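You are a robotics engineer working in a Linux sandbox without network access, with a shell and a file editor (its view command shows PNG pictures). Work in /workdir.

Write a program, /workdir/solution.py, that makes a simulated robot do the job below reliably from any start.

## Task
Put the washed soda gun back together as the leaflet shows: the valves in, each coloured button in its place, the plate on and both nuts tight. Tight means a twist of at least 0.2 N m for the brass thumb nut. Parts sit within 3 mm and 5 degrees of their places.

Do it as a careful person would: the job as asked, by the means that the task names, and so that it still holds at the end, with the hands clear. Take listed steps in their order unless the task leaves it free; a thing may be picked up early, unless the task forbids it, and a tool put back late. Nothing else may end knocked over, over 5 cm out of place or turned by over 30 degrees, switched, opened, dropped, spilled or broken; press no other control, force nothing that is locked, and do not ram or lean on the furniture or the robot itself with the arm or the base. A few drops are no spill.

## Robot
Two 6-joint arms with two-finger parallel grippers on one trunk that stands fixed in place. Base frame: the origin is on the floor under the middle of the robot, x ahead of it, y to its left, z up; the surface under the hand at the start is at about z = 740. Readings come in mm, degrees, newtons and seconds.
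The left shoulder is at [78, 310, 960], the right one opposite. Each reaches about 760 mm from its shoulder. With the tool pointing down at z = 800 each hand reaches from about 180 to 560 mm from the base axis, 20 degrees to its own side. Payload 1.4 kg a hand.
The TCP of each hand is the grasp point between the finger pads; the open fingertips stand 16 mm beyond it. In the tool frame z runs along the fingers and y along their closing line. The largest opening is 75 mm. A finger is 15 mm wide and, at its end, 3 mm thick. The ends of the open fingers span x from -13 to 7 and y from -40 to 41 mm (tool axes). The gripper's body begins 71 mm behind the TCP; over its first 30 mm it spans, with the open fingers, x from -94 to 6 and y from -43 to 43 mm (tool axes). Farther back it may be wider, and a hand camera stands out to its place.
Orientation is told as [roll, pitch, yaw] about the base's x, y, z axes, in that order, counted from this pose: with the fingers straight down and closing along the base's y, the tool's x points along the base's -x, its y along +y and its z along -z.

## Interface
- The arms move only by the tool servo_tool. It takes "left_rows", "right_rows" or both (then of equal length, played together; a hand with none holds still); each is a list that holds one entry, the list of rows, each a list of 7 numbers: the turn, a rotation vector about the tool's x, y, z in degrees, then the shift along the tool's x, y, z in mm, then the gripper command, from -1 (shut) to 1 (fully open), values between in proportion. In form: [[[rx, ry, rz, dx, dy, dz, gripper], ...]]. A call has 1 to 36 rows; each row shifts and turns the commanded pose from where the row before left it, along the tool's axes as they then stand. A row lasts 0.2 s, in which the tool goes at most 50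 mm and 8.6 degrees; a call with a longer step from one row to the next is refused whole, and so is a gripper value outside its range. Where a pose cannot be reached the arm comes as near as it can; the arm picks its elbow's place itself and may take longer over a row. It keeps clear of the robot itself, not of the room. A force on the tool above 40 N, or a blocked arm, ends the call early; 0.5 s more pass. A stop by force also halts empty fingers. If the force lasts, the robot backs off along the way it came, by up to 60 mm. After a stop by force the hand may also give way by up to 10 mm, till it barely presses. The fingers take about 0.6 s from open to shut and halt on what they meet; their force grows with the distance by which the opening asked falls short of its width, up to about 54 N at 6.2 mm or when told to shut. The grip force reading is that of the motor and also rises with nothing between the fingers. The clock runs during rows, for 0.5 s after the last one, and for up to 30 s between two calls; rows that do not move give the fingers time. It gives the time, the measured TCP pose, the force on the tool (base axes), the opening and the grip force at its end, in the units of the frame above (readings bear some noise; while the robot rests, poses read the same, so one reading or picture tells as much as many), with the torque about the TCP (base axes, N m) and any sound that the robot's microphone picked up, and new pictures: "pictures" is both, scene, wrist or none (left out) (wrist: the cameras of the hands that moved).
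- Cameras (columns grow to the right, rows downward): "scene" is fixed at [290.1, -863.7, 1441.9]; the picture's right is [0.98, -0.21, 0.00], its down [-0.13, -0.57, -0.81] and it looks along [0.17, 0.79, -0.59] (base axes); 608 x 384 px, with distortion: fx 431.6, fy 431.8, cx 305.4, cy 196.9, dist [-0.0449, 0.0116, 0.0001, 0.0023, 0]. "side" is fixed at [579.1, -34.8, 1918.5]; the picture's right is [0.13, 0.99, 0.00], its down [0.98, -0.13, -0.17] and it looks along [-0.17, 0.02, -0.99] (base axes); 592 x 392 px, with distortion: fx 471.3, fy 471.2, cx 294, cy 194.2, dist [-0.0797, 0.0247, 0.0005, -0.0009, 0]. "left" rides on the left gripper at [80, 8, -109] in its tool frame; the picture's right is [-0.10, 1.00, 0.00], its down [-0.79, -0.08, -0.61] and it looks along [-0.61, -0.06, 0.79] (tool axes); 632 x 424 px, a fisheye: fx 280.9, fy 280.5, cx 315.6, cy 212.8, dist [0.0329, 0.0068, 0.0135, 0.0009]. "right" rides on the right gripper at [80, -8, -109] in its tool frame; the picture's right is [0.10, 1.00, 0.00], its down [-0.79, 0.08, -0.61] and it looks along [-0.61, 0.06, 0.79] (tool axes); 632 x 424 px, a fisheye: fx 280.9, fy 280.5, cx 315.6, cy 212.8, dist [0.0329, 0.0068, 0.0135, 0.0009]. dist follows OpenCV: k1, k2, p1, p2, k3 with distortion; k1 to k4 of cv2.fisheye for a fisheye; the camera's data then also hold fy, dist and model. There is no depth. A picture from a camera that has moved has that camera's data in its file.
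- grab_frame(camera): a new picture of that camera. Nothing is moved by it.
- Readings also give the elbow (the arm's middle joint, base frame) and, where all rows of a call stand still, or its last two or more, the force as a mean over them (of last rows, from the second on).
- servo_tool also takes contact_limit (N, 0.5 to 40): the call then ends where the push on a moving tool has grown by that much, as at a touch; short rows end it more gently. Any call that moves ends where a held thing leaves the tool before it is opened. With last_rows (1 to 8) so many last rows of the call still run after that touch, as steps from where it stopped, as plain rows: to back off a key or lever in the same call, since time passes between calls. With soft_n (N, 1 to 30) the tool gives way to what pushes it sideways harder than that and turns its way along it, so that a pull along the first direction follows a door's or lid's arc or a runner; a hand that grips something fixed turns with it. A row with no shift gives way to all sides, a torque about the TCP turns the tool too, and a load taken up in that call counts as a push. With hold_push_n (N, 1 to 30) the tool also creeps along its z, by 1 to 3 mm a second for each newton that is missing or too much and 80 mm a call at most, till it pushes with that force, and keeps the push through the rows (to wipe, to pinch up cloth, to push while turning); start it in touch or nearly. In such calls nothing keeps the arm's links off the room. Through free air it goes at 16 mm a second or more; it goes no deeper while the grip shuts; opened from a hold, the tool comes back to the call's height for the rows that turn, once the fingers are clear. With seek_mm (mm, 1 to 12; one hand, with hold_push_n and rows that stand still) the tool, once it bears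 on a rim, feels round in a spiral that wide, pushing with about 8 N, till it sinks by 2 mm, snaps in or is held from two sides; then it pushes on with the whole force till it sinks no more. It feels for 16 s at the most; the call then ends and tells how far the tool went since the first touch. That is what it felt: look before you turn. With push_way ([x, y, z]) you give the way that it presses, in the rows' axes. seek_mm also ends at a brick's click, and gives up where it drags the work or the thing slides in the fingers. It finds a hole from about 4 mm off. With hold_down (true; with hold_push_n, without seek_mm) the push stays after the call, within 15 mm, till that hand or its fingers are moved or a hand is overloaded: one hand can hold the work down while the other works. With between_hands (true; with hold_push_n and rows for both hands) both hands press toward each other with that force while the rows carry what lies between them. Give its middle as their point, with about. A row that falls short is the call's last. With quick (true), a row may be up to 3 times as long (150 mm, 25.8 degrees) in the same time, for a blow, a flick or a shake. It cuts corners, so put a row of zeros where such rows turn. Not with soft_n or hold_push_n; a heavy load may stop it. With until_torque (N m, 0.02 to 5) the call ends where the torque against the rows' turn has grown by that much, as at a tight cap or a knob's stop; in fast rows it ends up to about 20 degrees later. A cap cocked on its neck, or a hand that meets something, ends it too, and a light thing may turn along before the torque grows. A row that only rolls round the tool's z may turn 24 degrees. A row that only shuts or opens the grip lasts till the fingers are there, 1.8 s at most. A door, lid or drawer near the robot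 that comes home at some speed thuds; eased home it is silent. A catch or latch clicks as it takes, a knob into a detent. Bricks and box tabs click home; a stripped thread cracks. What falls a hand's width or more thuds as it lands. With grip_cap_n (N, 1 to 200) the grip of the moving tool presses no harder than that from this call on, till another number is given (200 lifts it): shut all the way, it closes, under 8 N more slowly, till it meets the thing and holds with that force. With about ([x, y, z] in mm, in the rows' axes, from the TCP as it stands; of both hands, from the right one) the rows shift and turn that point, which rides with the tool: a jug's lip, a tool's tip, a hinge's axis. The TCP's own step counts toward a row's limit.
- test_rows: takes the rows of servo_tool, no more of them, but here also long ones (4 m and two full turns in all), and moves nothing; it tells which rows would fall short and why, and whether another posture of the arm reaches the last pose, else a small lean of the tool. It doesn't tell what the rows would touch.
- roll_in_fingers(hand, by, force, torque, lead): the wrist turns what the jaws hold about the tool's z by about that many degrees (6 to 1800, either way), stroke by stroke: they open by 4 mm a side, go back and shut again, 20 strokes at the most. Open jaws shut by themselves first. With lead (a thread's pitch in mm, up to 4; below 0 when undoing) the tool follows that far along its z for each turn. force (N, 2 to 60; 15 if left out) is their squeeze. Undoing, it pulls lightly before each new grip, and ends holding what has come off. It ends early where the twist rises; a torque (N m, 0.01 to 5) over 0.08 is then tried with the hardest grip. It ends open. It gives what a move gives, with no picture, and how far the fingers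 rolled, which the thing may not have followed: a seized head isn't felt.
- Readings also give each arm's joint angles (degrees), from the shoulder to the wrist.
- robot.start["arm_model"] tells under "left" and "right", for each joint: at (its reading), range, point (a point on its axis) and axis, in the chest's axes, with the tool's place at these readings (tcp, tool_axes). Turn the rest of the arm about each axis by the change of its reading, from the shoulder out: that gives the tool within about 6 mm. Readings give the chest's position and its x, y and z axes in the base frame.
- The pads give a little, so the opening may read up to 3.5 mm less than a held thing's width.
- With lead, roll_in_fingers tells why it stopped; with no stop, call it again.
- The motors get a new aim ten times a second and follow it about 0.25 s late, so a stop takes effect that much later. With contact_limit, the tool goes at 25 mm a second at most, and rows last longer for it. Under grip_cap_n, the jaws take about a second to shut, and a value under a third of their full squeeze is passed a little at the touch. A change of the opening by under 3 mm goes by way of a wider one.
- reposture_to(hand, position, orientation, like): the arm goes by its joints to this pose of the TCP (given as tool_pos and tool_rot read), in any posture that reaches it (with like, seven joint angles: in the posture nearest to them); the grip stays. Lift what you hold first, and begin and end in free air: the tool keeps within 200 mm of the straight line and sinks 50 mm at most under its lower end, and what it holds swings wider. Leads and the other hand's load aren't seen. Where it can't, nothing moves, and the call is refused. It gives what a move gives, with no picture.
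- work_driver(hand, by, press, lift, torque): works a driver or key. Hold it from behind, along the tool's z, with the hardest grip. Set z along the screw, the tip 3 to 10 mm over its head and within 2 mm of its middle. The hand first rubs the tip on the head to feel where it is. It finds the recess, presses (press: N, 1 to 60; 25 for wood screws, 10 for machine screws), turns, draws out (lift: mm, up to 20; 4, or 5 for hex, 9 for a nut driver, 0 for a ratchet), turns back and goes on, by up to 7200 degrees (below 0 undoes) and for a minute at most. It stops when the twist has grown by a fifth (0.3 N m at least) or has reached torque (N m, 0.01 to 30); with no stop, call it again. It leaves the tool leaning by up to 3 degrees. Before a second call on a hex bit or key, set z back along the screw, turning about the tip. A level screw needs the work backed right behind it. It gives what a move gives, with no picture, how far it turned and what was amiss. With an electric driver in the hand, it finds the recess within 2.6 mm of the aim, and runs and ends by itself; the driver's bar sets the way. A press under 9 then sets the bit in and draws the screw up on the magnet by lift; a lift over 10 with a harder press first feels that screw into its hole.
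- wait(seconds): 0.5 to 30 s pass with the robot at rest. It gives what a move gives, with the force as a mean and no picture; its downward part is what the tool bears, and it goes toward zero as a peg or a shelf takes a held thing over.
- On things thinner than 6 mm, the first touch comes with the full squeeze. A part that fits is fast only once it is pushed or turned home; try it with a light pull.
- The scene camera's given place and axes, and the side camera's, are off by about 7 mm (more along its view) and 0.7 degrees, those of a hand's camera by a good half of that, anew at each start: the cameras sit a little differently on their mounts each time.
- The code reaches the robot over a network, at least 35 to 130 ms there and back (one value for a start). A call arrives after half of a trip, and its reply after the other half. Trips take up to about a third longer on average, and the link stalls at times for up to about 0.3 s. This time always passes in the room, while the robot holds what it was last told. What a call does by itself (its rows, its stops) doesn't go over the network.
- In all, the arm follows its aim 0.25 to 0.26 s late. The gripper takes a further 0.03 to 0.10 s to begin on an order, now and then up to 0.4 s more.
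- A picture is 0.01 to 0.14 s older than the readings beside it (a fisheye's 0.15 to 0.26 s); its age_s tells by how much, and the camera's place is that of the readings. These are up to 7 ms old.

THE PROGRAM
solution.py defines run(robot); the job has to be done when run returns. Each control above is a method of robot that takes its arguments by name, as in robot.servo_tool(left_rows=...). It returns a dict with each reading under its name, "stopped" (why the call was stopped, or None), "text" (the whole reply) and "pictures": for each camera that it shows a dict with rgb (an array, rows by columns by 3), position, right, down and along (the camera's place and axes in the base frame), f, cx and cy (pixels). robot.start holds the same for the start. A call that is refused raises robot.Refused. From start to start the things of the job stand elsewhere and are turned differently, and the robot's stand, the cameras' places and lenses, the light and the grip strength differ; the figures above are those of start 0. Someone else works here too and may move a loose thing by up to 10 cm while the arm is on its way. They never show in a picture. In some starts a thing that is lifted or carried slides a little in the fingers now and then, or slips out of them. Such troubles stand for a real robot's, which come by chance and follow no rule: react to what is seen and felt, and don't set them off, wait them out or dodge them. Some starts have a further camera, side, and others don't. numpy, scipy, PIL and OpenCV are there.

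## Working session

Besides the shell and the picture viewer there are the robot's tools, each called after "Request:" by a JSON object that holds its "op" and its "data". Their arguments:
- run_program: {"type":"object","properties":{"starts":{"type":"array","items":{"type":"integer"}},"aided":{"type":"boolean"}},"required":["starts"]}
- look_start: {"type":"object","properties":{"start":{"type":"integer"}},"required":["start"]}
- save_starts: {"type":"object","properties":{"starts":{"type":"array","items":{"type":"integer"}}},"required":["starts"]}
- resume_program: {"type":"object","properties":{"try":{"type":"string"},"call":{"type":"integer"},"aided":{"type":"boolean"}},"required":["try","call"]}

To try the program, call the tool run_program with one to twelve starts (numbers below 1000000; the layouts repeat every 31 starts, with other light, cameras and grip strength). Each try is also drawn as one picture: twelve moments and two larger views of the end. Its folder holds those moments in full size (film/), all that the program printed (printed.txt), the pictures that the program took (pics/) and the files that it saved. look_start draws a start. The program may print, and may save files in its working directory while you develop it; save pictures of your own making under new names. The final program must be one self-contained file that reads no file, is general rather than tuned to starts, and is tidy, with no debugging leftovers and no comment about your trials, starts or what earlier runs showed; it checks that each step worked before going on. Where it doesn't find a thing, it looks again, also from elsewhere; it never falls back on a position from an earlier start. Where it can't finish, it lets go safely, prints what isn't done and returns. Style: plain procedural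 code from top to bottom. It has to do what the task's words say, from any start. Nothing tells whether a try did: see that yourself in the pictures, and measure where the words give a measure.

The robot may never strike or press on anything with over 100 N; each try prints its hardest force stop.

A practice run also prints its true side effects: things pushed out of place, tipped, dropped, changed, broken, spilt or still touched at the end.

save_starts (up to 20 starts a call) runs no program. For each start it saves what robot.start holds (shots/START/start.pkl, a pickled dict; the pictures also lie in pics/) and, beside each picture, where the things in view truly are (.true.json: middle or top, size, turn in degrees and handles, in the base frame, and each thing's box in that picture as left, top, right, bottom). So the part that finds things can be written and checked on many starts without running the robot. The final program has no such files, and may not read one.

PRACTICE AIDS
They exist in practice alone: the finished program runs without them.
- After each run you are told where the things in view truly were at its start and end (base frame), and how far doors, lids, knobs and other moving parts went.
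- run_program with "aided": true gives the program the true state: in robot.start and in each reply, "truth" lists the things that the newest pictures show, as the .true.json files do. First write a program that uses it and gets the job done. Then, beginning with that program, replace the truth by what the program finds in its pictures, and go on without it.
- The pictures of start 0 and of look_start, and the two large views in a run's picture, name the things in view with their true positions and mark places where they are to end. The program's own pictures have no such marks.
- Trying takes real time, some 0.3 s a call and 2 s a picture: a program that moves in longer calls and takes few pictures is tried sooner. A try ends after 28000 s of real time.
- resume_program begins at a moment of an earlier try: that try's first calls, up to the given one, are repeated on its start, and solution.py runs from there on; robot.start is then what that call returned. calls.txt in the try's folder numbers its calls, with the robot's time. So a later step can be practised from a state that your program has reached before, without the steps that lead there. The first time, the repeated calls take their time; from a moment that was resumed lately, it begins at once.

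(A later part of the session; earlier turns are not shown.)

```bash
cd /workdir; cat src/b_vision.py
```

```text
# ---------------------------------------------------------------- pictures

def new_view(hand, reply):
    picture = reply['pictures'][hand]
    view = dict(hand=hand, joints=read_joints(reply, hand), play=np.zeros(6), width=reply[hand + '_width'],
                rgb=picture['rgb'], focal=np.array([picture['f'], picture['fy']]),
                centre=np.array([picture['cx'], picture['cy']]), lens=np.array(picture['dist']))
    usual = np.median(picture['rgb'][:300:4, 80:-80:4], axis=(0, 1)) + 10
    view['level'], view['balance'] = usual.mean(), (usual.mean() / usual).astype(np.float32)
    aim(view)
    view['area'] = open_area(view, 7)
    return view


def aim(view):
    """Sets a view's hand and camera by the calibration as it stands."""
    hand = view['hand']
    view['p'], view['R'] = tool_pose(hand, view['joints'] + job.offsets[hand] + view['play'])
    view['eye'], view['axes'] = place_on(view, job.mount[hand]['p']), view['R'] @ job.mount[hand]['R']


def lens_bend(view, angle):
    k, square = view['lens'], angle * angle
    return 1 + square * (k[0] + square * (k[1] + square * (k[2] + square * k[3])))


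def project(view, points):
    local = (points - view['eye']) @ view['axes']
    off = np.hypot(local[..., 0], local[..., 1]) + 1e-9
    angle = np.arctan2(off, local[..., 2])
    return local[..., :2] * (angle * lens_bend(view, angle) / off)[..., None] * view['focal'] + view['centre']


def sample(image, pixels):
    flat = np.zeros((-(-pixels[..., 0].size // 1000) * 1000 + 1000, 2), np.float32)
    flat[:pixels[..., 0].size] = pixels.reshape(-1, 2)
    found = cv2.remap(image, flat.reshape(-1, 1000, 2), None, cv2.INTER_LINEAR)
    return found.reshape(len(flat), -1)[:pixels[..., 0].size].reshape(pixels.shape[:-1] + image.shape[2:])


def smoothed(view, blur=0.6):
    return cv2.GaussianBlur(view['rgb'] * view['balance'], (0, 0), blur)


def finger_corners(width, side):
    z, back, inner, outer = FINGER.T
    return np.vstack([np.c_[x, side * (width / 2 + y), z] for x in (FINGER_FRONT + 0 * z, back) for y in (inner, outer)])


def open_area(view, margin=3):
    """Mask of the pixels that show neither the hand nor the rim of the lens."""
    mask = np.zeros(view['rgb'].shape[:2], np.uint8)
    cv2.circle(mask, tuple(int(c) for c in view['centre']), int(1.1 * view['focal'][0]), 1, -1)
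    palm = np.array([(x, y, z) for x in (-94, 8) for y in (-40, 0, 40) for z in (-66, -95)], float)
    for corners in (palm, finger_corners(view['width'], 1), finger_corners(view['width'], -1)):
        for part in (corners[corners[:, 2] >= -20], corners[corners[:, 2] <= -20]):
            if len(part):
                cv2.fillConvexPoly(mask, cv2.convexHull(project(view, place_on(view, part)).round().astype(np.int32)), 0)
    return cv2.erode(mask, np.ones((2 * margin + 1,) * 2, np.uint8), borderValue=0)


def in_sight(view, area, points, things):
    seen = np.ones(len(points), bool) if area is None else sample(area, project(view, points)) > 0
    sight = unit(points - view['eye'])
    for thing in things:
        middle = thing['p'] - view['eye']
        near = seen & (middle @ middle - np.maximum(sight @ middle, 0) ** 2 < RADIUS[thing['kind']] ** 2)
        if near.any():
            seen[near] = ~hidden_by(thing, points[near], view['eye'])
    return seen


# ---------------------------------------------------------------- the edges that things show
# An edge point is a row: place, direction, weight, shade. Seen from outside, the picture is
# brighter to the left of the direction for shade 1 and darker for -1; 0 leaves it open.

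def polyline(corners, step, weight=1.0, shade=0):
    rows = []
    for a, b in zip(corners, corners[1:]):
        a, b = np.array(a, float), np.array(b, float)
        count = max(1, round(length(b - a) / step))
        rows += [np.r_[a + (b - a) * (k + 0.5) / count, unit(b - a), weight, shade] for k in range(count)]
    return np.array(rows)


def rim(middle, radius, step, weight=1.0, shade=0):
    count = max(8, int(2 * np.pi * radius / step))
    angle, zero = np.arange(count) * 2 * np.pi / count, np.zeros(count)
    cos, sin = np.cos(angle), np.sin(angle)
    return np.c_[middle + radius * np.c_[cos, sin, zero], -sin, cos, zero, zero + weight, zero + shade]


def top_outline(solid, step, weight=1.0, shade=0):
    x, y, _, z, half_x, half_y, radius = solid
    corners = [(x + sx * (half_x - radius) + radius * np.cos(a), y + sy * (half_y - radius) + radius * np.sin(a), z)
               for k, (sx, sy) in enumerate([(1, 1), (-1, 1), (-1, -1), (1, -1)]) for a in (k + np.arange(3) / 2) * np.pi / 2]
    return polyline(corners + corners[:1], step, weight, shade)


def flanks(solid, eye, step, weight):
    """The two sides of a round prism as they are seen from the eye."""
    x, y, bottom, top, radius = solid[:5]
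    side = unit(np.array([y - eye[1], eye[0] - x, 0])) * radius
    steep = max(0.2, length(unit(eye - [x, y, top])[:2]))
    heights = np.arange(bottom + 0.7, top - 0.5, step / steep)
    return np.vstack([np.c_[[x, y, 0] + s * side + np.outer(heights, Z), np.tile(np.r_[Z, weight, 0], (len(heights), 1))]
                      for s in (-1, 1)])


def fixed_edges():
    side = [(x, -y, 0) for x, y in GUN_SIDE] + [(x, y, 0) for x, y in GUN_SIDE[::-1]]
    edges = {kind: [rim(z * Z, r, 1.3, weight) for r, z, weight in rims] for kind, rims in RIMS.items()}
    edges['plate'] = ([rim(p + 2.5 * Z, 9.15, 3) for p in PORTS] + [rim(p + 2.5 * Z, 3.5, 2) for p in STUDS]
                      + [top_outline(SOLIDS['plate'][0], 4, 0.5)])
    edges['board'] = ([top_outline(SOLIDS['board'][0], 8, 0.7, 1), top_outline(SOLIDS['board'][1], 8, 0.3, 1)]
                      + [rim(p, 4.5, 3, 1, -1) for p in RACK_HOLES])
    edges['gun'] = ([rim(p, 4.3, 2, 1, -1) for p in PORTS] + [rim(p, 6.25, 2.5, 1, 1) for p in PORTS]
                    + [polyline(side + side[:1], 5, 0.3, -1)])
    ends = np.vstack([polyline(side + side[:1], 2, 1, -1), top_outline(SOLIDS['gun'][2], 3)])
    edges['gun ends'] = [ends[np.abs(ends[:, 0]) > 90]]
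    edges['leaflet'] = [top_outline(SOLIDS['leaflet'][0], 10)]
    return {kind: np.vstack(rows) for kind, rows in edges.items()}


EDGES = fixed_edges()


def edges_of(thing, view):
    """Edge points of a thing and of what is seated on it, in the base frame."""
    kind, eye = thing['kind'], (view['eye'] - thing['p']) @ thing['R']
    if kind == 'fingers':
        rows = []
        for side in (1, -1):
            front, outer, back, _ = finger_corners(view['width'], side).reshape(4, -1, 3)
            rows.append(polyline([*outer[3:], front[-1]], 1.5, 1, -side))
            if view['width'] > 30:
                rows.append(polyline([front[-1], *back[:2:-1]], 1.5, 0.5, -side))
        rows = np.vstack(rows)
        rows[:, :3] -= job.mount[view['hand']]['p']
    else:
        round_ones = SOLIDS[kind] if kind in RIMS else SOLIDS[kind][6:8] if kind == 'gun' else []
        rows = np.vstack([EDGES[kind]] + [flanks(solid, eye, 1.3, 1.3) for solid in round_ones if solid[3] - solid[2] > 3])
    rows = np.c_[place_on(thing, rows[:, :3]), rows[:, 3:6] @ thing['R'].T, rows[:, 6:]]
    return np.vstack([rows] + [edges_of(rider, view) for rider in thing['riders']])


def in_picture(view, rows):
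    """Pixels of edge points, and their normals, which point to the left of the edge."""
    pixels = project(view, rows[..., :3])
    along = unit(project(view, rows[..., :3] + 0.05 * rows[..., 3:6]) - pixels)
    return pixels, np.stack([along[..., 1], -along[..., 0]], -1)


def tint_of(kind, coarse):
    """The mix of colours in which a thing's shaded edges stand out; from afar the board is told by its blue alone."""
    return np.array([0.58] * 3 if kind != 'board' else [-1, 0, 1] if coarse else [-0.6, 0.2, 0.8], np.float32)


def nearest_edges(image, pixels, normals, shade, tint, reach):
    """How far along its normal each point is from an edge of the picture, and how clear that edge is."""
    steps = np.arange(-np.ceil(reach) - 2, np.ceil(reach) + 3)
    along = normals[:, ::-1] * [1, -1]
    strip = sample(image, pixels[:, None] + steps[:, None] * normals[:, None] + np.multiply.outer([-1, 0, 1], along)[:, :, None])
    slope = (strip[:, :, 2:] - strip[:, :, :-2]).mean(0) / 2
    askew = length(strip[2, :, 1:-1] - strip[0, :, 1:-1]) / 2
    strength = np.where(shade[:, None] == 0, length(slope), np.maximum(shade[:, None] * (slope @ tint), 0))
    clear = (strength ** 2 / (strength ** 2 + 2 * askew ** 2 + 20))[:, 1:-1]
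    before, here, after = strength[:, :-2], strength[:, 1:-1], strength[:, 2:]
    offset = steps[2:-2] + np.clip(0.5 * (before - after) / np.minimum(before - 2 * here + after, -1e-6), -0.5, 0.5)
    merit = (here >= before) * (here >= after) * clear * here ** 0.3 * np.exp(-0.7 * (offset / reach) ** 2)
    best = np.arange(len(pixels)), merit.argmax(1)
    return offset[best], clear[best] * (merit[best] > 0)


def camera_motion(view):
    """How the camera shifts and turns for one degree of each joint."""
    columns = []
    for step in np.eye(6) * 0.01:
        moved = dict(view, play=view['play'] + step)
        aim(moved)
        columns.append(np.r_[moved['eye'] - view['eye'], turn_of(moved['axes'] @ view['axes'].T)] / 0.01)
    return np.array(columns).T


def adjust(views, things, doubts, reaches, others=(), calibrate=False, axes=np.eye(3)):
    """Moves things till their edges lie on those of the pictures; returns for each the share that does.

    doubts tells how far each thing may be off, as three shifts along and three turns about the axes.
    With calibrate, the arms' joint offsets and each view's joint play are found along with them.
    """
    doubt, moved = list(np.broadcast_to(doubts, (len(things), 6))), [np.zeros(6)] * len(things)
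    hands = sorted({view['hand'] for view in views})
    if calibrate:
        doubt += [[0.5, 1, 1, 2, 1.5, 2]] * len(hands) + [[0.12, 0.15, 0.15, 0.2, 0.2, 0.2]] * len(views)
        moved += [job.offsets[hand] for hand in hands] + [view['play'] for view in views]
    stiff, moved = np.ravel(doubt) ** -2.0, np.ravel(moved)
    blockers = [one for thing in [*things, *others] for one in [thing] + thing['riders'] if one['kind'] in SOLIDS]
    sights = []
    for i, view in enumerate(views):
        area = open_area(view, 2) if blockers else np.ones(view['rgb'].shape[:2], np.uint8)
        for k, thing in enumerate(things):
            rows = edges_of(thing, view)
            rows = rows[in_sight(view, area, rows[:, :3], blockers)]
            rows[:, 6] *= np.minimum(1, 170 / length(rows[:, :3] - view['eye']))
            if len(rows):
                sights.append((i, k, (rows[:, :3] - thing['p']) @ thing['R'], rows[:, 3:6] @ thing['R'], rows[:, 6:]))
    motions = [camera_motion(view) for view in views] if calibrate else None
    for reach in reaches:
        normal_matrix, pull = np.diag(stiff), -stiff * moved
        matched, offered, shown = np.zeros(len(things)), np.zeros(len(things)), None
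        for i, k, local, way, rest in sights:
            view, thing = views[i], things[k]
            if shown != i:
                shown, image = i, smoothed(view, max(0.6, reach / 10))
            points = place_on(thing, local)
            pixels, normals = in_picture(view, np.c_[points, way @ thing['R'].T])
            miss, clear = nearest_edges(image, pixels, normals, rest[:, 1], tint_of(thing['kind'], reach > 8), reach)
            slope = ((project(view, points + 0.01 * np.eye(3)[:, None]) - pixels) * normals).sum(-1).T / 0.01
            jacobian, blocks = np.c_[slope @ axes, np.radians(np.cross(points - thing['p'], slope)) @ axes], [k]
            if calibrate:
                by_joint = -np.c_[slope, np.radians(np.cross(points - view['eye'], slope))] @ motions[i]
                jacobian = np.c_[jacobian, by_joint, by_joint]
                blocks += [len(things) + hands.index(view['hand']), len(things) + len(hands) + i]
            weight = rest[:, 0] * clear / (1 + (miss / (0.4 * reach)) ** 2) / max(1.2, 0.8 * reach) ** 2
            index = np.ravel(6 * np.array(blocks)[:, None] + np.arange(6))
            normal_matrix[np.ix_(index, index)] += jacobian.T @ (jacobian * weight[:, None])
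            pull[index] += jacobian.T @ (weight * miss)
            matched[k] += rest[:, 0] @ (clear * np.exp(-0.5 * miss ** 2))
            offered[k] += rest[:, 0].sum()
        step = np.linalg.solve(normal_matrix, pull)
        moved = moved + step
        for thing, change in zip(things, step.reshape(-1, 6)):
            shift_thing(thing, axes @ change[:3], turn(axes @ change[3:]))
        if calibrate:
            found = moved.reshape(-1, 6)[len(things):]
            job.offsets.update(zip(hands, found))
            for view, play in zip(views, found[len(hands):]):
                view['play'] = play
                aim(view)
    return matched / (offered + 3)


def find_mount(hand, views):
    """Corrects the camera's place on the hand by where its pictures show the fingers."""
    mount = job.mount[hand]
    fingers = new_thing('fingers', mount['p'], np.eye(3))
    adjust([dict(view, eye=mount['p'], axes=mount['R']) for view in views], [fingers],
           [4, 4, 4, 0.3, 0.3, 0.3], (20, 14, 9, 6, 4, 3, 2, 1.5, 1.5))
    job.mount[hand] = dict(p=mount['p'] + (mount['p'] - fingers['p']) @ fingers['R'], R=fingers['R'].T @ mount['R'])
    for view in views:
        aim(view)


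def locate(kind, views, height, cell):
    """Searches the whole table for a flat thing whose top is at this height; it may come out end for end."""
    xs, ys = [start + cell * np.arange(cv2.getOptimalDFTSize(int(span / cell))) for start, span in ((80, 760), (-560, 1120))]
    grid = np.stack([*np.meshgrid(xs, ys), np.full((len(ys), len(xs)), height)], -1)
    rows = EDGES[kind]
    power = 1 if rows[:, 7].any() else 2
    field, count = 0, 0.3
    for view in views:
        pixels = project(view, grid)
        weight = cv2.erode(sample(open_area(view), pixels), np.ones((5, 5), np.uint8))
        weight = weight * np.minimum(1, 300 / length(grid - view['eye'])) ** 2
        plan = cv2.GaussianBlur(sample(smoothed(view, cell / 3) @ tint_of(kind, True), pixels), (0, 0), 0.8)
        slope = cv2.Sobel(plan, -1, 1, 0) + 1j * cv2.Sobel(plan, -1, 0, 1)
        field, count = field + weight * (slope / np.sqrt(np.abs(slope) ** 2 + 40 ** 2)) ** power, count + weight
    spectrum = fft2((field / count).astype(np.complex64))
    best = -np.inf, None
    for yaw in np.arange(-180, 0, 1.2 * cell if kind != 'board' else 2):
        R = about(Z, yaw)
        column, row = np.rint(rows[:, :3] @ R.T / cell)[:, :2].astype(int).T
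        left = 1j * (rows[:, 3:6] @ R.T @ [1, 1j, 0])
        pattern = np.zeros(spectrum.shape, np.complex64)
        np.add.at(pattern, (row, column), (left * rows[:, 7] if power == 1 else left ** 2) * rows[:, 6])
        scores = ifft2(spectrum * fft2(pattern).conj()).real
        if scores.max() > best[0]:
            best = scores.max(), new_thing(kind, grid.reshape(-1, 3)[scores.argmax()] - SOLIDS[kind][0, 3] * Z, R)
    return best[1]


def find_board(hand, views):
    """Finds the board together with the arm's joint offsets, trying several guesses of the wrist's."""
    best = 0, None
    for flex, side in ((0, 0), (4, 0), (-4, 0), (0, 4), (0, -4), (7, 0), (-7, 0)):
        job.offsets[hand] = np.array([0.0, 0, 0, flex, side, 0])
        for view in views:
            view['play'] = np.zeros(6)
            aim(view)
        board = locate('board', views, BOARD, 8)
        adjust(views, [board], [30, 30, 0.1, 0.05, 0.05, 8], (30, 25, 20, 14, 10), calibrate=True)
        share = adjust(views, [board], [30, 30, 0.1, 0.05, 0.05, 8], (7, 5, 4, 3, 2), calibrate=True)[0]
        if share > best[0]:
            best = share, board, job.offsets[hand], [view['play'] for view in views]
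        if share > 0.55:
            break
    share, board, job.offsets[hand], plays = best
    for view, play in zip(views, plays):
        view['play'] = play
        aim(view)
    return board, share
```

```bash
cd /workdir; cat src/c_parts.py; cat build.sh; cat dev/hook.py; cat lg
```

```text
# ---------------------------------------------------------------- finding the small parts

NEEDED = {'valve': 6, 'button': 6, 'nut': 2}
LYING_TILT = {'valve': 84, 'button': 96, 'nut': 90}
# Heights on a valve that are bright, black, bright, black and bright: it wears two O-rings.
VALVE_BANDS = [-11.5, -8.7, -5.2, -1.6, 1.5]
SURE, FAINT = 0.5, 0.27


def find_leaflet(views):
    """Fits the leaflet, which stands behind the board's right half and leans back."""
    guesses = [new_thing('leaflet', place_on(job.board, [x, 270, 120]), job.board['R'] @ about(X, 61)) for x in (265, 310, 355, 400)]
    shares = [adjust(views, [one], [40, 40, 2, 2, 2, 8], (28, 20, 12, 7, 4, 2.5), [job.gun])[0] for one in guesses]
    return guesses[int(np.argmax(shares))]


def study(view):
    """Adds to a view the maps by which small parts are told: edge directions, corners, colour and dark lines."""
    rgb = smoothed(view)
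    image = np.sqrt(rgb + 10) * 16
    slope = cv2.Scharr(image, -1, 1, 0) / 32 + 1j * cv2.Scharr(image, -1, 0, 1) / 32
    direction, energy = (slope ** 2).sum(2), (np.abs(slope) ** 2).sum(2)
    maps = np.dstack([direction.real, direction.imag, energy]).astype(np.float32)
    wide = cv2.GaussianBlur(maps, (0, 0), 3.5)
    corner = np.log1p(np.maximum(0.47 * wide[..., 2] - length(wide[..., :2]) / 2, 0) / 6)
    vivid = np.clip((1 - (rgb.min(2) + 12) / (rgb.max(2) + 12) - 0.25) / 0.2, 0, 1)
    grey = view['rgb'].mean(2, np.float32) + 25
    dark = np.clip(2.5 - 2.5 * grey / cv2.morphologyEx(grey, cv2.MORPH_CLOSE, np.ones((5, 5), np.uint8)), 0, 1)
    area = open_area(view)[..., None]
    direction = np.dstack([maps[..., :2] / (maps[..., 2:] + 30) * area, area])
    return dict(view, area=view['area'].copy(), direction=direction, corner=corner, vivid=vivid, dark=dark)


def blot_out(views, thing):
    """Takes a thing that is known out of studied views, so that it cannot pass for another."""
    for view in views:
        outline = cv2.convexHull(project(view, edges_of(thing, view)[:, :3]).clip(-999, 1999).round().astype(np.int32))
        for name, margin in (('direction', 2), ('area', 5)):
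            cv2.fillConvexPoly(view[name], outline, 0)
            cv2.polylines(view[name], [outline], True, 0, 2 * margin + 1)


def part_at(kind, spot, axis, ground):
    return new_thing(kind, [spot[0], spot[1], ground + resting_height(kind, axis)], swing(Z, axis))


def axes_at(tilt, step):
    return about(Z, np.arange(0, 360, step)) @ about(Y, tilt) @ Z


def tilt_of(part):
    return angle_between(part['R'][:, 2], Z)


def inner_points(part):
    """Points inside a part, wide enough apart to tell the colour of most of its picture."""
    return place_on(part, [(0.5 * solid[4] * x, 0.5 * solid[4] * y, z) for solid in SOLIDS[part['kind']]
                           for z in np.arange(solid[2] + 2.5, solid[3] - 2, 3.5) for x, y in ((1, 0), (0, 1), (-1, 0), (0, -1))])


def likeness(view, part, shifts, others):
    """How well a view shows the part at each of these shifts from its place, and what share of it is in sight.

    Edges of one direction alone count for little, for any straight line has those.
    """
    rows = edges_of(part, view)
    rows = rows[~hidden_by(part, rows[:, :3], view['eye'])]
    weights = rows[:, 6] / rows[:, 6].sum() * in_sight(view, None, rows[:, :3], others)
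    pixels, normals = in_picture(view, rows)
    moves = (project(view, part['p'] + shifts) - project(view, part['p']))[..., None, :]
    wanted = np.c_[normals[:, 0] ** 2 - normals[:, 1] ** 2, 2 * normals[:, 0] * normals[:, 1]]
    found = sample(view['direction'], pixels + moves)
    agreement, seen = (found[..., 0] * wanted[:, 0] + found[..., 1] * wanted[:, 1]) * weights, found[..., 2] @ weights
    score = agreement.sum(-1) - 0.6 * length(agreement @ (wanted - weights @ wanted / (weights.sum() + 1e-6)))
    vivid = sample(view['vivid'], project(view, inner_points(part)) + moves).mean(-1)
    if part['kind'] != 'valve':
        return score - 0.3 * seen * (1 - vivid), seen
    front = bearing((view['eye'] - part['p']) @ part['R'])
    arcs = place_on(part, 4.25 * about(Z, front + np.arange(-40, 41, 20)) @ X + np.multiply.outer(VALVE_BANDS, Z)[:, None])
    low, ring, between, upper, high = np.moveaxis(sample(view['dark'], project(view, arcs) + moves[..., None, :]).mean(-1), -1, 0)
    return score + seen * (0.25 * np.maximum(ring + upper - between - np.maximum(low, high), 0) - 0.3 * vivid), seen


def best_match(views, guesses, span, step, others=(), plane=(X, Y)):
    """The best of these guesses, shifted in the plane to where it scores highest; several views may differ a little."""
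    steps = np.arange(-span, span + 0.01, step)
    shifts, best = np.stack(np.meshgrid(steps, steps), -1) @ plane, None
    slack = np.arange(-round(3 / step), round(3 / step) + 1) * step
    for part in guesses:
        total, count = 0, 0.05
        for view in views:
            score, seen = likeness(view, part, shifts, others)
            if len(views) > 1:
                score = grey_dilation(score, structure=-0.008 * np.add.outer(slack ** 2, slack ** 2))
            near = min(1, 200 / length(part['p'] - view['eye'])) ** 3
            total, count = total + near * score, count + near * (0.75 * seen + 0.25)
        scores = total / count
        if not best or scores.max() > best['score']:
            best = dict(part, p=part['p'] + shifts.reshape(-1, 3)[scores.argmax()], score=scores.max())
    return best


def polish(views, part, others):
    """Fits a part that rests on something closely to the first view, and scores it anew in all."""
    part = best_match(views[:1], [part], 3, 0.75, others)
    loose = 0.2 if abs(tilt_of(part) - 90) > 85 else 4
    adjust(views[:1], [part], [2.5, 2.5, 0.4 + loose / 8, loose / 2, loose / 2, 10], (2.5, 2, 1.5), others)
    return dict(part, score=best_match(views, [part], 1.5 * len(views), 0.75, others)['score'])


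def could_rest(part):
    """Tells whether a part in this pose would stand or lie on something, or lean between two things."""
    points = place_on(part, EDGES[part['kind']][:, :3])
    gaps = np.array([points[:, 2].min() - TABLE] + [distance_to(thing, points).min() for thing in (job.board, job.plate, job.gun)])
    steady = np.abs(tilt_of(part) - np.array([0, 180, LYING_TILT[part['kind']], 64 * (part['kind'] == 'nut')])).min() < 12
    return gaps.min() > -4 and (gaps < 3).sum() >= (1 if steady else 2)


def identify(views, spot, toppled):
    """The small part that explains the pictures of this spot best, either on end or, if asked, toppled as well."""
    others = [thing for thing in (job.board, job.gun, job.plate) if distance_to(thing, spot + 3 * Z) < 90]
    grounds = np.unique(ground_at(spot + 16 * np.vstack([axes_at(90, 90), Z])).round())
    found = [best_match(views, [part_at(kind, spot, axis, ground)], 13.5, 1.5, others)
             for kind in NEEDED for axis in (Z, -Z)[:1 + (kind != 'valve')] for ground in grounds]
    if toppled:
        vivid = np.mean([sample(cv2.blur(view['vivid'], (7, 7)), project(view, spot[None] - 3 * Z)) for view in views])
        for kind in ['valve'] * bool(vivid < 0.6) + ['button', 'nut'] * bool(vivid > 0.15):
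            rings = [(axes_at(LYING_TILT[kind], 15), ground) for ground in grounds]
            rings += [(axes_at(tilt, 30), grounds[0]) for tilt in (35, 62, 120) if len(grounds) > 1 or kind == 'nut']
            found += [best_match(views, [part_at(kind, spot, axis, ground) for axis in axes], 12, 1.5, others) for axes, ground in rings]
    found = [polish(views, part, others) for part in sorted(found, key=lambda part: -part['score'])[:4] if part['score'] > FAINT / 2]
    for part in found:
        part['score'] -= 0.03 * (tilt_of(part) > 10) + 0.2 * (not could_rest(part)) + 0.05 * (distance_to(job.gun, part['p']) < 16)
    return max(found, key=lambda part: part['score'], default=None)


def sight_weights(view, points):
    """How well a view shows each of these points: 0 if hidden, 1 from close by."""
    seen = in_sight(view, view['area'], points, [job.gun, job.leaflet])
    return seen * np.minimum(1, 200 / length(points - view['eye'])) ** 2


def clearest(views, point):
    """Up to three views that show a point well, from sides as different as may be."""
    weights = np.array([sight_weights(view, point + [Z, -7 * Z]).mean() for view in views])
    sights, chosen = np.array([point - view['eye'] for view in views]), []
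    while len(chosen) < 3 and weights.max() > 0.15:
        chosen.append(weights.argmax())
        weights = weights * (1 - 0.6 * np.exp(-(angle_between(sights, sights[chosen[-1]]) / 25) ** 2))
        weights[chosen] = 0
    return [views[k] for k in chosen]


def table_grid(cell, ceiling=30):
    """Points 10 mm over the table and all on it that is under the ceiling, as far round the board as a part may get."""
    xs, ys = np.meshgrid(np.arange(-480, 480, cell), np.arange(-200, 330, cell))
    points = place_on(job.board, np.stack([xs, ys, 0 * xs + ceiling], -1))
    points[..., 2] = ground_at(points) + 10
    return points


def may_hold_part(points):
    """Rules out the gun, the plate, the leaflet, the rack and what is beyond the table's edge."""
    local = (points - job.board['p']) @ job.board['R']
    rack = (np.abs(local[..., :2] - SOLIDS['board'][1, :2]) < SOLIDS['board'][1, 4:6] - 2).all(-1)
    apart = np.min([distance_to(thing, points) for thing in (job.plate, job.gun, job.leaflet)], axis=0)
    return ~rack & (local[..., 1] > -197) & (apart > 5)


def likely_spots(views, centre, radius, ceiling=30):
    """Places round a centre where all studied views that see them show something small, the clearest first."""
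    grid = table_grid(3.0, ceiling)
    coarse, total, count = grid[::2, ::2], 0, 0.15
    for view in views:
        weight = cv2.resize(sight_weights(view, coarse.reshape(-1, 3)).reshape(coarse.shape[:2]), grid.shape[1::-1])
        total, count = total + weight * sample(view['corner'], project(view, grid)), count + weight
    vote = (total / count * may_hold_part(grid) * (length((grid - centre)[..., :2]) < radius)).astype(np.float32)
    peaks = (vote == cv2.dilate(vote, np.ones((5, 5), np.uint8))) & (vote > 1.3) & (grid[..., 2] > BOARD + ceiling - 50)
    return list(grid[peaks][np.argsort(-vote[peaks])][:40])


def colour_of(views, part):
    """A button's colour, as logarithms: red over green, green over blue, and brightness against the table."""
    found = []
    for view in views:
        rgb = sample(view['rgb'], project(view, inner_points(part))) * view['balance'] + 8
        rgb = np.log(np.median(rgb[np.argsort(rgb.min(1) / rgb.max(1))[:len(rgb) * 2 // 3]], axis=0))
        found.append([rgb[0] - rgb[1], rgb[1] - rgb[2], rgb.max() - np.log(view['level'])])
    return np.median(found, axis=0)


def lacking():
    known = [part['kind'] for part in job.loose + job.gun['riders']]
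    return [kind for kind, count in NEEDED.items() if known.count(kind) < count]


def gather(views, centre, radius, least, ceiling=30):
    """Adds to the loose parts those that these views show round a place; returns the spots that stay unexplained."""
    views, spots = [study(view) for view in views], []
    for thing in job.loose + job.gun['riders']:
        blot_out(views, thing)
    for toppled, enough in ((False, SURE), (True, least)):
        found, spots = [], likely_spots(views, centre, radius, ceiling) if lacking() else []
        for spot in spots:
            seen_from = clearest(views, spot)
            part = seen_from and all(distance_to(part, spot) > 5 for part in job.loose) and identify(seen_from, spot, toppled)
            part and trace('spot', toppled, spot.round(), len(seen_from), part['kind'], part['p'].round(), round(tilt_of(part)), part['score'])  #DEV
            if part and part['score'] > enough:
                found.append((dict(part, hue=colour_of(seen_from, part)), seen_from))
        for part, seen_from in sorted(found, key=lambda pair: -pair[0]['score']):
            if (part['kind'] in lacking() and all(length(part['p'] - one['p']) > 12 for one in job.loose + job.gun['riders'])
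                    and best_match(seen_from, [part], 3, 0.75, [job.board, job.gun])['score'] > enough - 0.03):
                trace('FOUND', part['kind'], part['p'], 'tilt', tilt_of(part), bearing(part['R'][:, 2]), part['score'], part['hue'])  #DEV
                job.loose.append(part)
                blot_out(views, part)
    return [spot for spot in spots if all(distance_to(part, spot) > 10 for part in job.loose)]
#!/bin/bash
# build.sh [final | extra dev files...]
cd /workdir
if [ "$1" = final ]; then cat src/[a-f]_*.py | grep -v '#DEV$' > solution.py
else cat src/[a-f]_*.py dev/hook.py "$@" > solution.py; fi
python -c "import ast;ast.parse(open('solution.py').read())" && wc -l solution.py


# ---- development hooks
import pickle as _pickle, builtins as _b, time as _time, os as _os, sys as _sys
np.set_printoptions(precision=2, suppress=True, linewidth=200)
cv2.setNumThreads(1)
_n = [0]
def trace(*a):
    with open('log.txt', 'a') as f:
        _b.print('%.0f/%.0f' % (getattr(job, 'reply', {}).get('clock', 0), _time.process_time()), *[round(float(x), 2) if isinstance(x, (float, np.floating)) else x for x in a], file=f)
def print(*a):
    _b.print(*a); trace('PRINT', *a)
_calls = [0]
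def said(hand, goal, rows, stopped):
    r = job.reply; _calls[0] += 1
    p = tool_pose(hand, joints_of(hand))[0]
    trace('  .', _calls[0], hand[0], rows, p.round(1), 'off', (p - tool_pose(hand, goal + job.offsets[hand])[0]).round(1), 'F', r[hand + '_contact_force'], 'Mz', r[hand + '_moment'][2], 'w', r[hand + '_width'], stopped or '',
          *[(k, r[k]) for k in r if not k.startswith(('left_', 'right_', 'chest', 'stopped', 'text', 'clock', 'truth', 'pictures')) and 'joints allow' not in k])
_new_view = new_view
def _bare(t): return t and {k: ([_bare(r) for r in v] if k == 'riders' else v) for k, v in t.items() if k != 'views'}
def new_view(hand, reply):
    v = _new_view(hand, reply); _n[0] += 1; v['n'] = _n[0]; v['truth'] = reply.get('truth')
    _os.makedirs('views', exist_ok=True)
    state = {k: getattr(job, k, None) for k in ('offsets', 'mount', 'board', 'plate', 'gun', 'leaflet', 'loose', 'held', 'grip', 'lag', 'command', 'width')}
    state['call'] = _calls[0]
    _pickle.dump((dict(v, rgb=cv2.imencode('.png', v['rgb'], [cv2.IMWRITE_PNG_COMPRESSION, 1])[1]), state), open('views/%03d.pkl' % _n[0], 'wb'))
    trace('  view', _n[0])
    return v
def true_near(view, kind, p):
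    T = [t for t in view.get('truth') or [] if {'gun': 'body', 'button': 'gun button'}.get(kind, kind) in t['name']]
    if not T: return None
    t = min(T, key=lambda t: length(np.array(t['centre']) - p))
    return t['name'][:6], t['centre'], 'tilt', t.get('tilt'), 'yaw', t.get('yaw')
#!/bin/bash
# lg run_start from to [pattern-to-drop]
awk -F/ -v a=$2 -v b=$3 '$1>=a && $1<=b' runs/$1/log.txt | awk '/  view /{v=$NF; next} {print "v" v, $0}' | grep -v "${4:- \. }" | sed 's/  */ /g; s/\[ /[/g; s/ \]/]/g; s/np.float64//g' | cut -c1-${W:-190}
```

```bash
cd /workdir; for d in runs/022_*; do echo == $d; tail -1 $d/log.txt | cut -c1-100; grep -E " put | home |FIT|seated|PRINT" $d/log.txt | sed 's/  */ /g; s/\[ /[/g; s/ \]/]/g' | cut -c1-110 | head -28; done
```

```text
== runs/022_start0
718/123 PRINT not done: valve 1, valve 2, valve 3, valve 4, valve 5, valve 6, blue button, brown but
289/61 FIT valve None [260.36 179.71 753.45] left 308.09 10.0
319/63 put start [-3.27 -3.2 19.43] over entry 2.89
323/64 put 0 off [-0.4 3.72 16.92] over entry 0.4 tilt 2.28
328/64 put 0 off [-0.37 -2.01 16.6] over entry 0.1 tilt 1.82
333/64 put 0 off [1.16 2.48 16.81] over entry 0.31 tilt 3.2
338/65 put 0.8 off [2.72 2.27 16.99] over entry 0.52 tilt 1.21
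343/65 put -0.8 off [-1.03 -3.98 17.04] over entry 0.54 tilt 1.52
348/65 put 0 off [-0.25 0.25 8.15] over entry -8.35 tilt 1.51
350/65 PRINT valve 1: the valve is not seen well in the fingers
390/72 FIT valve None [397.15 320.4 763.39] left 2.93 10.0
414/73 put start [0.98 -0.35 22.] over entry 5.52
418/73 put 0 off [0.13 0.52 12.31] over entry -4.2 tilt 1.36
421/74 PRINT valve 1: the valve is not seen well in the fingers
492/86 FIT valve None [403.38 314.45 763.39] left 357.71 10.0
503/86 PRINT valve 1: a valve is not as it was
541/104 FIT valve None [457.53 -220.47 763.4] right 375.08 25.0
582/105 put start [-0.77 -2.46 25.31] over entry 8.83
586/106 put 0 off [-7.54 4.36 9.64] over entry -6.79 tilt 34.56
588/106 PRINT valve 1: the valve is not seen well in the fingers
630/112 FIT valve None [485.54 -227.3 763.38] right 11.01 25.0
638/112 PRINT valve 1: a valve is not as it was
668/121 FIT valve None [562.81 189.37 763.5] left -11.61 15.0
697/122 put start [2.24 1.61 23.87] over entry 7.38
700/123 put 0 off [-0.66 -1.27 14.38] over entry -2.12 tilt 0.97
705/123 put 0 off [1. 2.71 9.03] over entry -7.48 tilt 1.91
708/123 home 3 [3.13 9.57 3.18]
711/123 home 7 [3.02 9.8 3.58]
714/123 PRINT valve 1: left hand out of reach, approached as far as the arm can
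== runs/022_start1
316/56 PRINT not done: valve 2, valve 3, valve 4, valve 5, valve 6, blue button, brown button, yello
211/49 FIT valve None [317.33 106.4 763.5] right 55.35 10.0
245/51 put start [-1.04 1.68 22.26] over entry 5.78
248/51 put 0 off [-0.02 -0.16 12.34] over entry -4.16 tilt 0.68
252/52 home 3 [-0.02 -0.05 12.52]
255/52 home 7 [-0.14 0.01 12.5]
260/52 put 0 off [2.95 -0.99 10.33] over entry -6.18 tilt 1.12
263/52 home 3 [10.35 -4.02 2.11]
266/53 seated [-0.06 -0.11 -0.74] 0.7 0.63 ('gun va', [417.0, -32.0, 834.0], 'tilt', 0, 'yaw', -37.0) ('soda g
266/53 FIT valve None [415.98 298.95 763.39] left 3.29 10.0
294/55 put start [0.9 1.22 22.92] over entry 6.44
298/55 put 0 off [-0.15 -1.55 9.66] over entry -6.85 tilt 1.54
301/55 home 3 [-1.48 -5.39 4.5]
303/55 home 7 [-1.31 -5.16 4.3]
306/56 PRINT valve 2: left hand out of reach, approached as far as the arm can
307/56 PRINT valve 2: left hand out of reach, approached as far as the arm can
308/56 PRINT valve 2: left hand out of reach, approached as far as the arm can
309/56 PRINT valve 2: left hand out of reach, approached as far as the arm can
310/56 PRINT valve 2: left hand out of reach, approached as far as the arm can
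310/56 PRINT valve 2: left hand out of reach, approached as far as the arm can
310/56 PRINT gave up at: valve 2
312/56 PRINT while clearing the hands: left hand out of reach, approached as far as the arm can
316/56 PRINT not done: valve 2, valve 3, valve 4, valve 5, valve 6, blue button, brown button, yellow button, 
== runs/022_start2
697/189 PRINT not done: valve 1, valve 2, valve 3, valve 4, valve 5, valve 6, blue button, brown but
136/69 FIT valve None [325.32 141.18 763.49] left -35.55 15.0
184/71 put start [-2.86 -2.82 21.51] over entry 4.99
188/71 put 0 off [0.25 3.34 15.98] over entry -0.53 tilt 1.0
193/71 put 0 off [-0.02 -1.62 15.97] over entry -0.52 tilt 1.81
198/72 put 0 off [1.47 1.88 15.86] over entry -0.63 tilt 1.85
203/72 put 0.8 off [0.39 0.54 13.78] over entry -2.72 tilt 3.04
208/72 put -0.8 off [1.05 4.8 8.69] over entry -7.83 tilt 19.47
211/72 PRINT valve 1: the valve is not seen well in the fingers
552/158 FIT valve None [357.26 118.38 763.64] left -82.08 10.0
564/158 PRINT valve 1: a valve is not as it was
626/186 FIT valve None [478.41 483.5 763.44] left 26.79 10.0
672/187 put start [2.42 -0.66 22.3] over entry 5.83
675/188 put 0 off [-1.85 2.39 16.05] over entry -0.49 tilt 0.17
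681/188 put 0 off [1.74 4.89 11.16] over entry -5.34 tilt 20.5
684/188 home 3 [1.61 4.48 6.59]
686/188 home 7 [1.62 4.28 6.42]
689/188 PRINT valve 1: left hand out of reach, approached as far as the arm can
690/188 PRINT valve 1: left hand out of reach, approached as far as the arm can
691/189 PRINT valve 1: left hand out of reach, approached as far as the arm can
692/189 PRINT valve 1: left hand out of reach, approached as far as the arm can
692/189 PRINT gave up at: valve 1
693/189 PRINT while clearing the hands: left hand out of reach, approached as far as the arm can
697/189 PRINT not done: valve 1, valve 2, valve 3, valve 4, valve 5, valve 6, blue button, brown button, yello
== runs/022_start6
128/21 PRINT not done: making room, valve 1, valve 2, valve 3, valve 4, valve 5, valve 6, blue butto
122/21 PRINT making room: stopped in row 8 (left hand): the held thing left the tool; the commanded pose is no
124/21 PRINT making room: there is no good place to look from
124/21 PRINT making room: there is no good place to look from
124/21 PRINT making room: there is no good place to look from
124/21 PRINT making room: there is no good place to look from
124/21 PRINT making room: there is no good place to look from
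124/21 PRINT gave up at: making room
128/21 PRINT not done: making room, valve 1, valve 2, valve 3, valve 4, valve 5, valve 6, blue button, brown b
== runs/022_start7
804/270 PRINT not done: valve 1, valve 2, valve 3, valve 4, valve 5, valve 6, blue button, brown but
327/157 FIT valve None [378.72 277.85 763.48] left -6.14 10.0
337/157 PRINT valve 1: a valve is not as it was
505/228 FIT valve None [344.04 268.4 763.47] left -2.64 10.0
543/230 put start [0.4 1.07 25.2] over entry 8.69
546/230 put 0 off [4.53 -5.42 7.57] over entry -8.95 tilt 36.13
549/230 PRINT valve 1: the valve is not seen well in the fingers
587/235 FIT valve None [367.54 298.52 763.68] left 4.1 10.0
593/236 PRINT valve 1: a valve is not as it was
629/245 FIT valve None [425.79 247.76 763.46] left 356.21 10.0
650/247 put start [-1.51 2.36 22.57] over entry 6.08
654/247 put 0 off [5.66 -5.98 4.13] over entry -12.41 tilt 34.48
656/247 PRINT valve 1: the valve is not seen well in the fingers
700/252 FIT valve None [416.16 -159.42 763.37] right 24.31 15.0
711/253 PRINT valve 1: a valve is not as it was
741/267 FIT valve None [389.7 -185.38 763.54] right 382.9 15.0
776/268 put start [-1.97 1.04 23.53] over entry 7.02
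780/268 put 0 off [1.69 2.79 18.3] over entry 1.8 tilt 1.39
785/269 put 0 off [-3.15 -2.49 17.92] over entry 1.41 tilt 0.25
790/269 put 0 off [2.38 0.84 18.35] over entry 1.86 tilt 1.63
794/269 put 0.8 off [6.59 3.4 7.28] over entry -9.19 tilt 36.51
797/269 home 3 [6.06 3.34 8.41]
800/270 home 7 [5.9 3.34 8.26]
802/270 PRINT valve 1: right hand out of reach, approached as far as the arm can
802/270 PRINT gave up at: valve 1
803/270 PRINT while clearing the hands: right hand out of reach, approached as far as the arm can
804/270 PRINT while clearing the hands: right hand out of reach, approached as far as the arm can
804/270 PRINT not done: valve 1, valve 2, valve 3, valve 4, valve 5, valve 6, blue button, brown button, yello
== runs/022_start9
646/109 PRINT not done: valve 3, valve 4, valve 5, valve 6, blue button, brown button, yellow button
241/55 PRINT making room: stopped in row 25 (right hand): the held thing left the tool; the commanded pose is 
312/73 FIT valve None [378.25 -319.44 753.49] right 356.09 20.0
342/75 put start [0.25 -0.99 20.6] over entry 4.1
346/75 put 0 off [-0.36 -0.07 7.72] over entry -8.78 tilt 0.99
349/75 PRINT valve 1: the valve is not seen well in the fingers
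375/80 FIT valve None [381.7 -318.55 753.46] right -3.77 20.0
400/81 put start [0.06 -1.52 21.76] over entry 5.27
404/81 put 0 off [-7.38 2.79 6.73] over entry -9.72 tilt 35.8
406/82 home 3 [-10.38 4.77 -4.86]
409/82 seated [0.03 0.02 -0.62] 0.76 0.66 ('gun va', [439.0, 66.0, 834.0], 'tilt', 0, 'yaw', 127.0) ('soda g',
409/82 FIT valve None [377.57 360.27 763.43] left 6.6 10.0
443/84 put start [-0.89 -3.68 19.38] over entry 2.93
446/84 put 0 off [0.48 4.25 17.55] over entry 0.97 tilt 1.46
451/85 put 0 off [-0.56 -2.13 16.71] over entry 0.23 tilt 1.43
456/85 put 0 off [0.51 7.77 6.42] over entry -10.22 tilt 35.58
459/85 PRINT valve 2: the valve is not seen well in the fingers
496/93 FIT valve None [347.97 208.4 763.32] left -21.43 10.0
508/94 PRINT valve 2: a valve is not as it was
545/105 FIT valve None [288.16 62.08 763.46] left 317.53 10.0
570/106 put start [-0.2 -0.13 16.11] over entry -0.39
574/106 put 0 off [0.67 6.47 -1.85] over entry -18.41 tilt 21.78
576/106 home 3 [0.99 7.22 -2.32]
579/107 seated [0.06 -0.06 -0.49] 0.68 0.59 ('gun va', [427.0, 40.0, 834.0], 'tilt', 0, 'yaw', 47.0) ('soda g'
579/107 FIT valve None [522.21 389.66 753.47] left 7.83 10.0
625/108 put start [-0.54 -2.1 17.] over entry 0.51
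629/109 put 0 off [1.38 9.49 3.52] over entry -13.14 tilt 36.05
632/109 home 3 [1.78 10.36 3.52]
634/109 home 7 [1.58 10.16 3.61]
```

```bash
cd /workdir; cat dev/ed.py dev/r.py dev/s1.py; ls dev; ls runs | tail -20; head -c 1500 runs/022_start0/calls.txt
```

```text
def sub(f,a,b,n=1):
    f='/workdir/src/'+[x for x in __import__('os').listdir('/workdir/src') if x.startswith(f)][0]
    s=open(f).read(); assert s.count(a)>=1,(f,a); assert n==0 or s.count(a)==n,(f,a,s.count(a)); open(f,'w').write(s.replace(a,b))
def put(f,name,text):
    "replace the top-level function name by text"
    import re
    f='/workdir/src/'+[x for x in __import__('os').listdir('/workdir/src') if x.startswith(f)][0]
    s=open(f).read(); a=s.index('\ndef %s('%name)+1; m=re.search(r'\n\n\n(?=\S)',s[a:]); b=a+m.start() if m else len(s)-1
    open(f,'w').write(s[:a]+text.strip('\n')+s[b:] if text else s[:a]+s[b+3:])
from h import *
def rview(run,n):
    v,st=pickle.load(open('/workdir/runs/%s/views/%03d.pkl'%(run,n),'rb')); v['rgb']=cv2.imdecode(v['rgb'],1); v.setdefault('area',open_area(v,7)); return v,st
def restore(st):
    for k,x in st.items(): setattr(job,k,x)
def rviews(run):
    N=len(glob.glob('/workdir/runs/%s/views/*'%run)); return [rview(run,n) for n in range(1,N+1)]
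def truth_of(V):
    T={}
    for v in V:
        for t in v.get('truth') or []: T[(t['name'],tuple(t['centre']))]=t
    return [dict(t,kind=kind_of(t)) for t in T.values() if kind_of(t)]
def cropped(v,t,n=34,sc=3,both=True):
    u=project(v,t['p']); im=cv2.copyMakeBorder(v['rgb'][...,::-1],n,n,n,n,0); x,y=np.clip(np.rint(u).astype(int),0,[631,423])
    a=cv2.resize(im[y:y+2*n,x:x+2*n],None,fx=sc,fy=sc,interpolation=cv2.INTER_CUBIC); b=a.copy()
    rows=edges_of(t,v); rows=rows[in_sight(v,open_area(v,2),rows[:,:3],[t]+t['riders'])]
    for q in (project(v,rows[:,:3])-[x-n,y-n]+.5)*sc-.5:
        i,j=np.rint(q).astype(int)
        if 0<=i<len(a) and 0<=j<len(a): b[j,i]=(0,255,0) if t['kind']!='button' else (255,0,255)
    return np.hstack([a,b]) if both else b
from r import *
# s1.py run n n n : crops round the TCP of views, with the next state's held part / loose parts drawn
run=sys.argv[1]; ims=[]
for n in map(int,sys.argv[2:]):
    v,st=rview(run,n)
    try: st2=rview(run,n+1)[1]
    except Exception: st2=st
    restore(st); aim(v); T=[t for t in st2['loose'] if length(t['p']-v['p'])<90]+[st2['gun']]
    if st2['held'] and st['held']: T.append(new_thing(st2['held']['kind'],place_on(v,st2['grip']['p']),v['R']@st2['grip']['R']))
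    im=draw(v,T,3,mask=False); raw=cv2.resize(v['rgb'][...,::-1],None,fx=3,fy=3,interpolation=cv2.INTER_CUBIC)
    x,y=(project(v,place_on(v,[2,0,22]))*3).astype(int); sl=np.s_[max(0,y-130):y+110,x-110:x+110]
    o=np.vstack([raw[sl],im[sl]]); cv2.putText(o,str(n),(2,14),0,.5,(0,0,255)); ims.append(o)
mont(ims,7,'/workdir/v/a.png')
__pycache__
a1.py
a2.py
a3.py
a4.py
a5.py
a6.py
a7.py
a8.py
a9.py
aid.py
arm.py
cal401.pkl
chk.py
e1.py
e10.py
e2.py
e3.py
e4.py
e5.py
e6.py
e7.py
e8.py
e9.py
ed.py
fing.pkl
h.py
hook.py
kin.py
m1.py
m10.py
m11.py
m12.py
m13.py
m2.py
m3.py
m4.py
m5.py
m6.py
m7.py
m8.py
m9.py
mv.py
p1.py
p2.py
poses.pkl
q1.py
q2.py
q3.py
q5.py
q6.py
q7.py
r.py
s1.py
show.py
t.py
vis.py
x1.py
x2.py
x3.py
013_start0
014_start0
015_start0
016_start0
017_start0
018_start0
019_start0
020_start0
020_start21
020_start26
020_start27
020_start29
020_start4
021_start0
022_start0
022_start1
022_start2
022_start6
022_start7
022_start9
1 2.2 s servo_tool
2 3.8 s servo_tool
3 5.3 s servo_tool
4 7.6 s servo_tool
5 9.2 s servo_tool
6 11.8 s servo_tool
7 14.0 s servo_tool
8 15.6 s servo_tool
9 17.8 s servo_tool
10 19.4 s servo_tool
11 22.1 s servo_tool
12 31.8 s servo_tool
13 34.6 s servo_tool
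14 37.6 s servo_tool
15 41.3 s servo_tool
16 43.8 s servo_tool
17 48.0 s servo_tool
18 50.9 s servo_tool
19 54.3 s servo_tool
20 58.2 s servo_tool
21 61.2 s servo_tool
22 65.7 s servo_tool
23 68.7 s servo_tool
24 72.3 s servo_tool
25 75.9 s servo_tool
26 79.9 s servo_tool
27 103.5 s servo_tool
28 108.1 s servo_tool
29 112.3 s servo_tool
30 116.3 s servo_tool
31 120.2 s servo_tool
32 122.3 s servo_tool
33 135.9 s servo_tool
34 140.7 s servo_tool
35 143.0 s servo_tool
36 144.0 s servo_tool
37 146.3 s servo_tool
38 147.3 s servo_tool
39 148.2 s servo_tool
40 149.4 s servo_tool
41 151.2 s servo_tool
42 154.7 s servo_tool
43 156.9 s servo_tool
44 159.1 s servo_tool
45 160.1 s servo_tool
46 161.8 s servo_tool
47 166.2 s servo_tool
48 170.7 s servo_tool
49 173.0 s servo_tool
50 173.9 s servo_tool
51 174.9 s servo_tool
52 176.1 s servo_tool
53 177.8 s servo_tool
54 182.1 s servo_tool
55 184.3 s servo_tool
56 186.5 s servo_tool
57 187.5 s servo_tool
58 189.2 s servo_tool
59 194.2 s servo_tool
60 198.5 s servo_tool
61 200.8 s servo_tool
62 201.8 s servo_tool
63 203.2 s servo_tool
64 204.9 s servo_tool
65 208.2 s servo_tool
66 210.5 s servo_tool
67 212.7 s servo_tool
68 213.6 s servo_tool
69 215.4 s servo_tool
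70 218.6 s servo_tool
```

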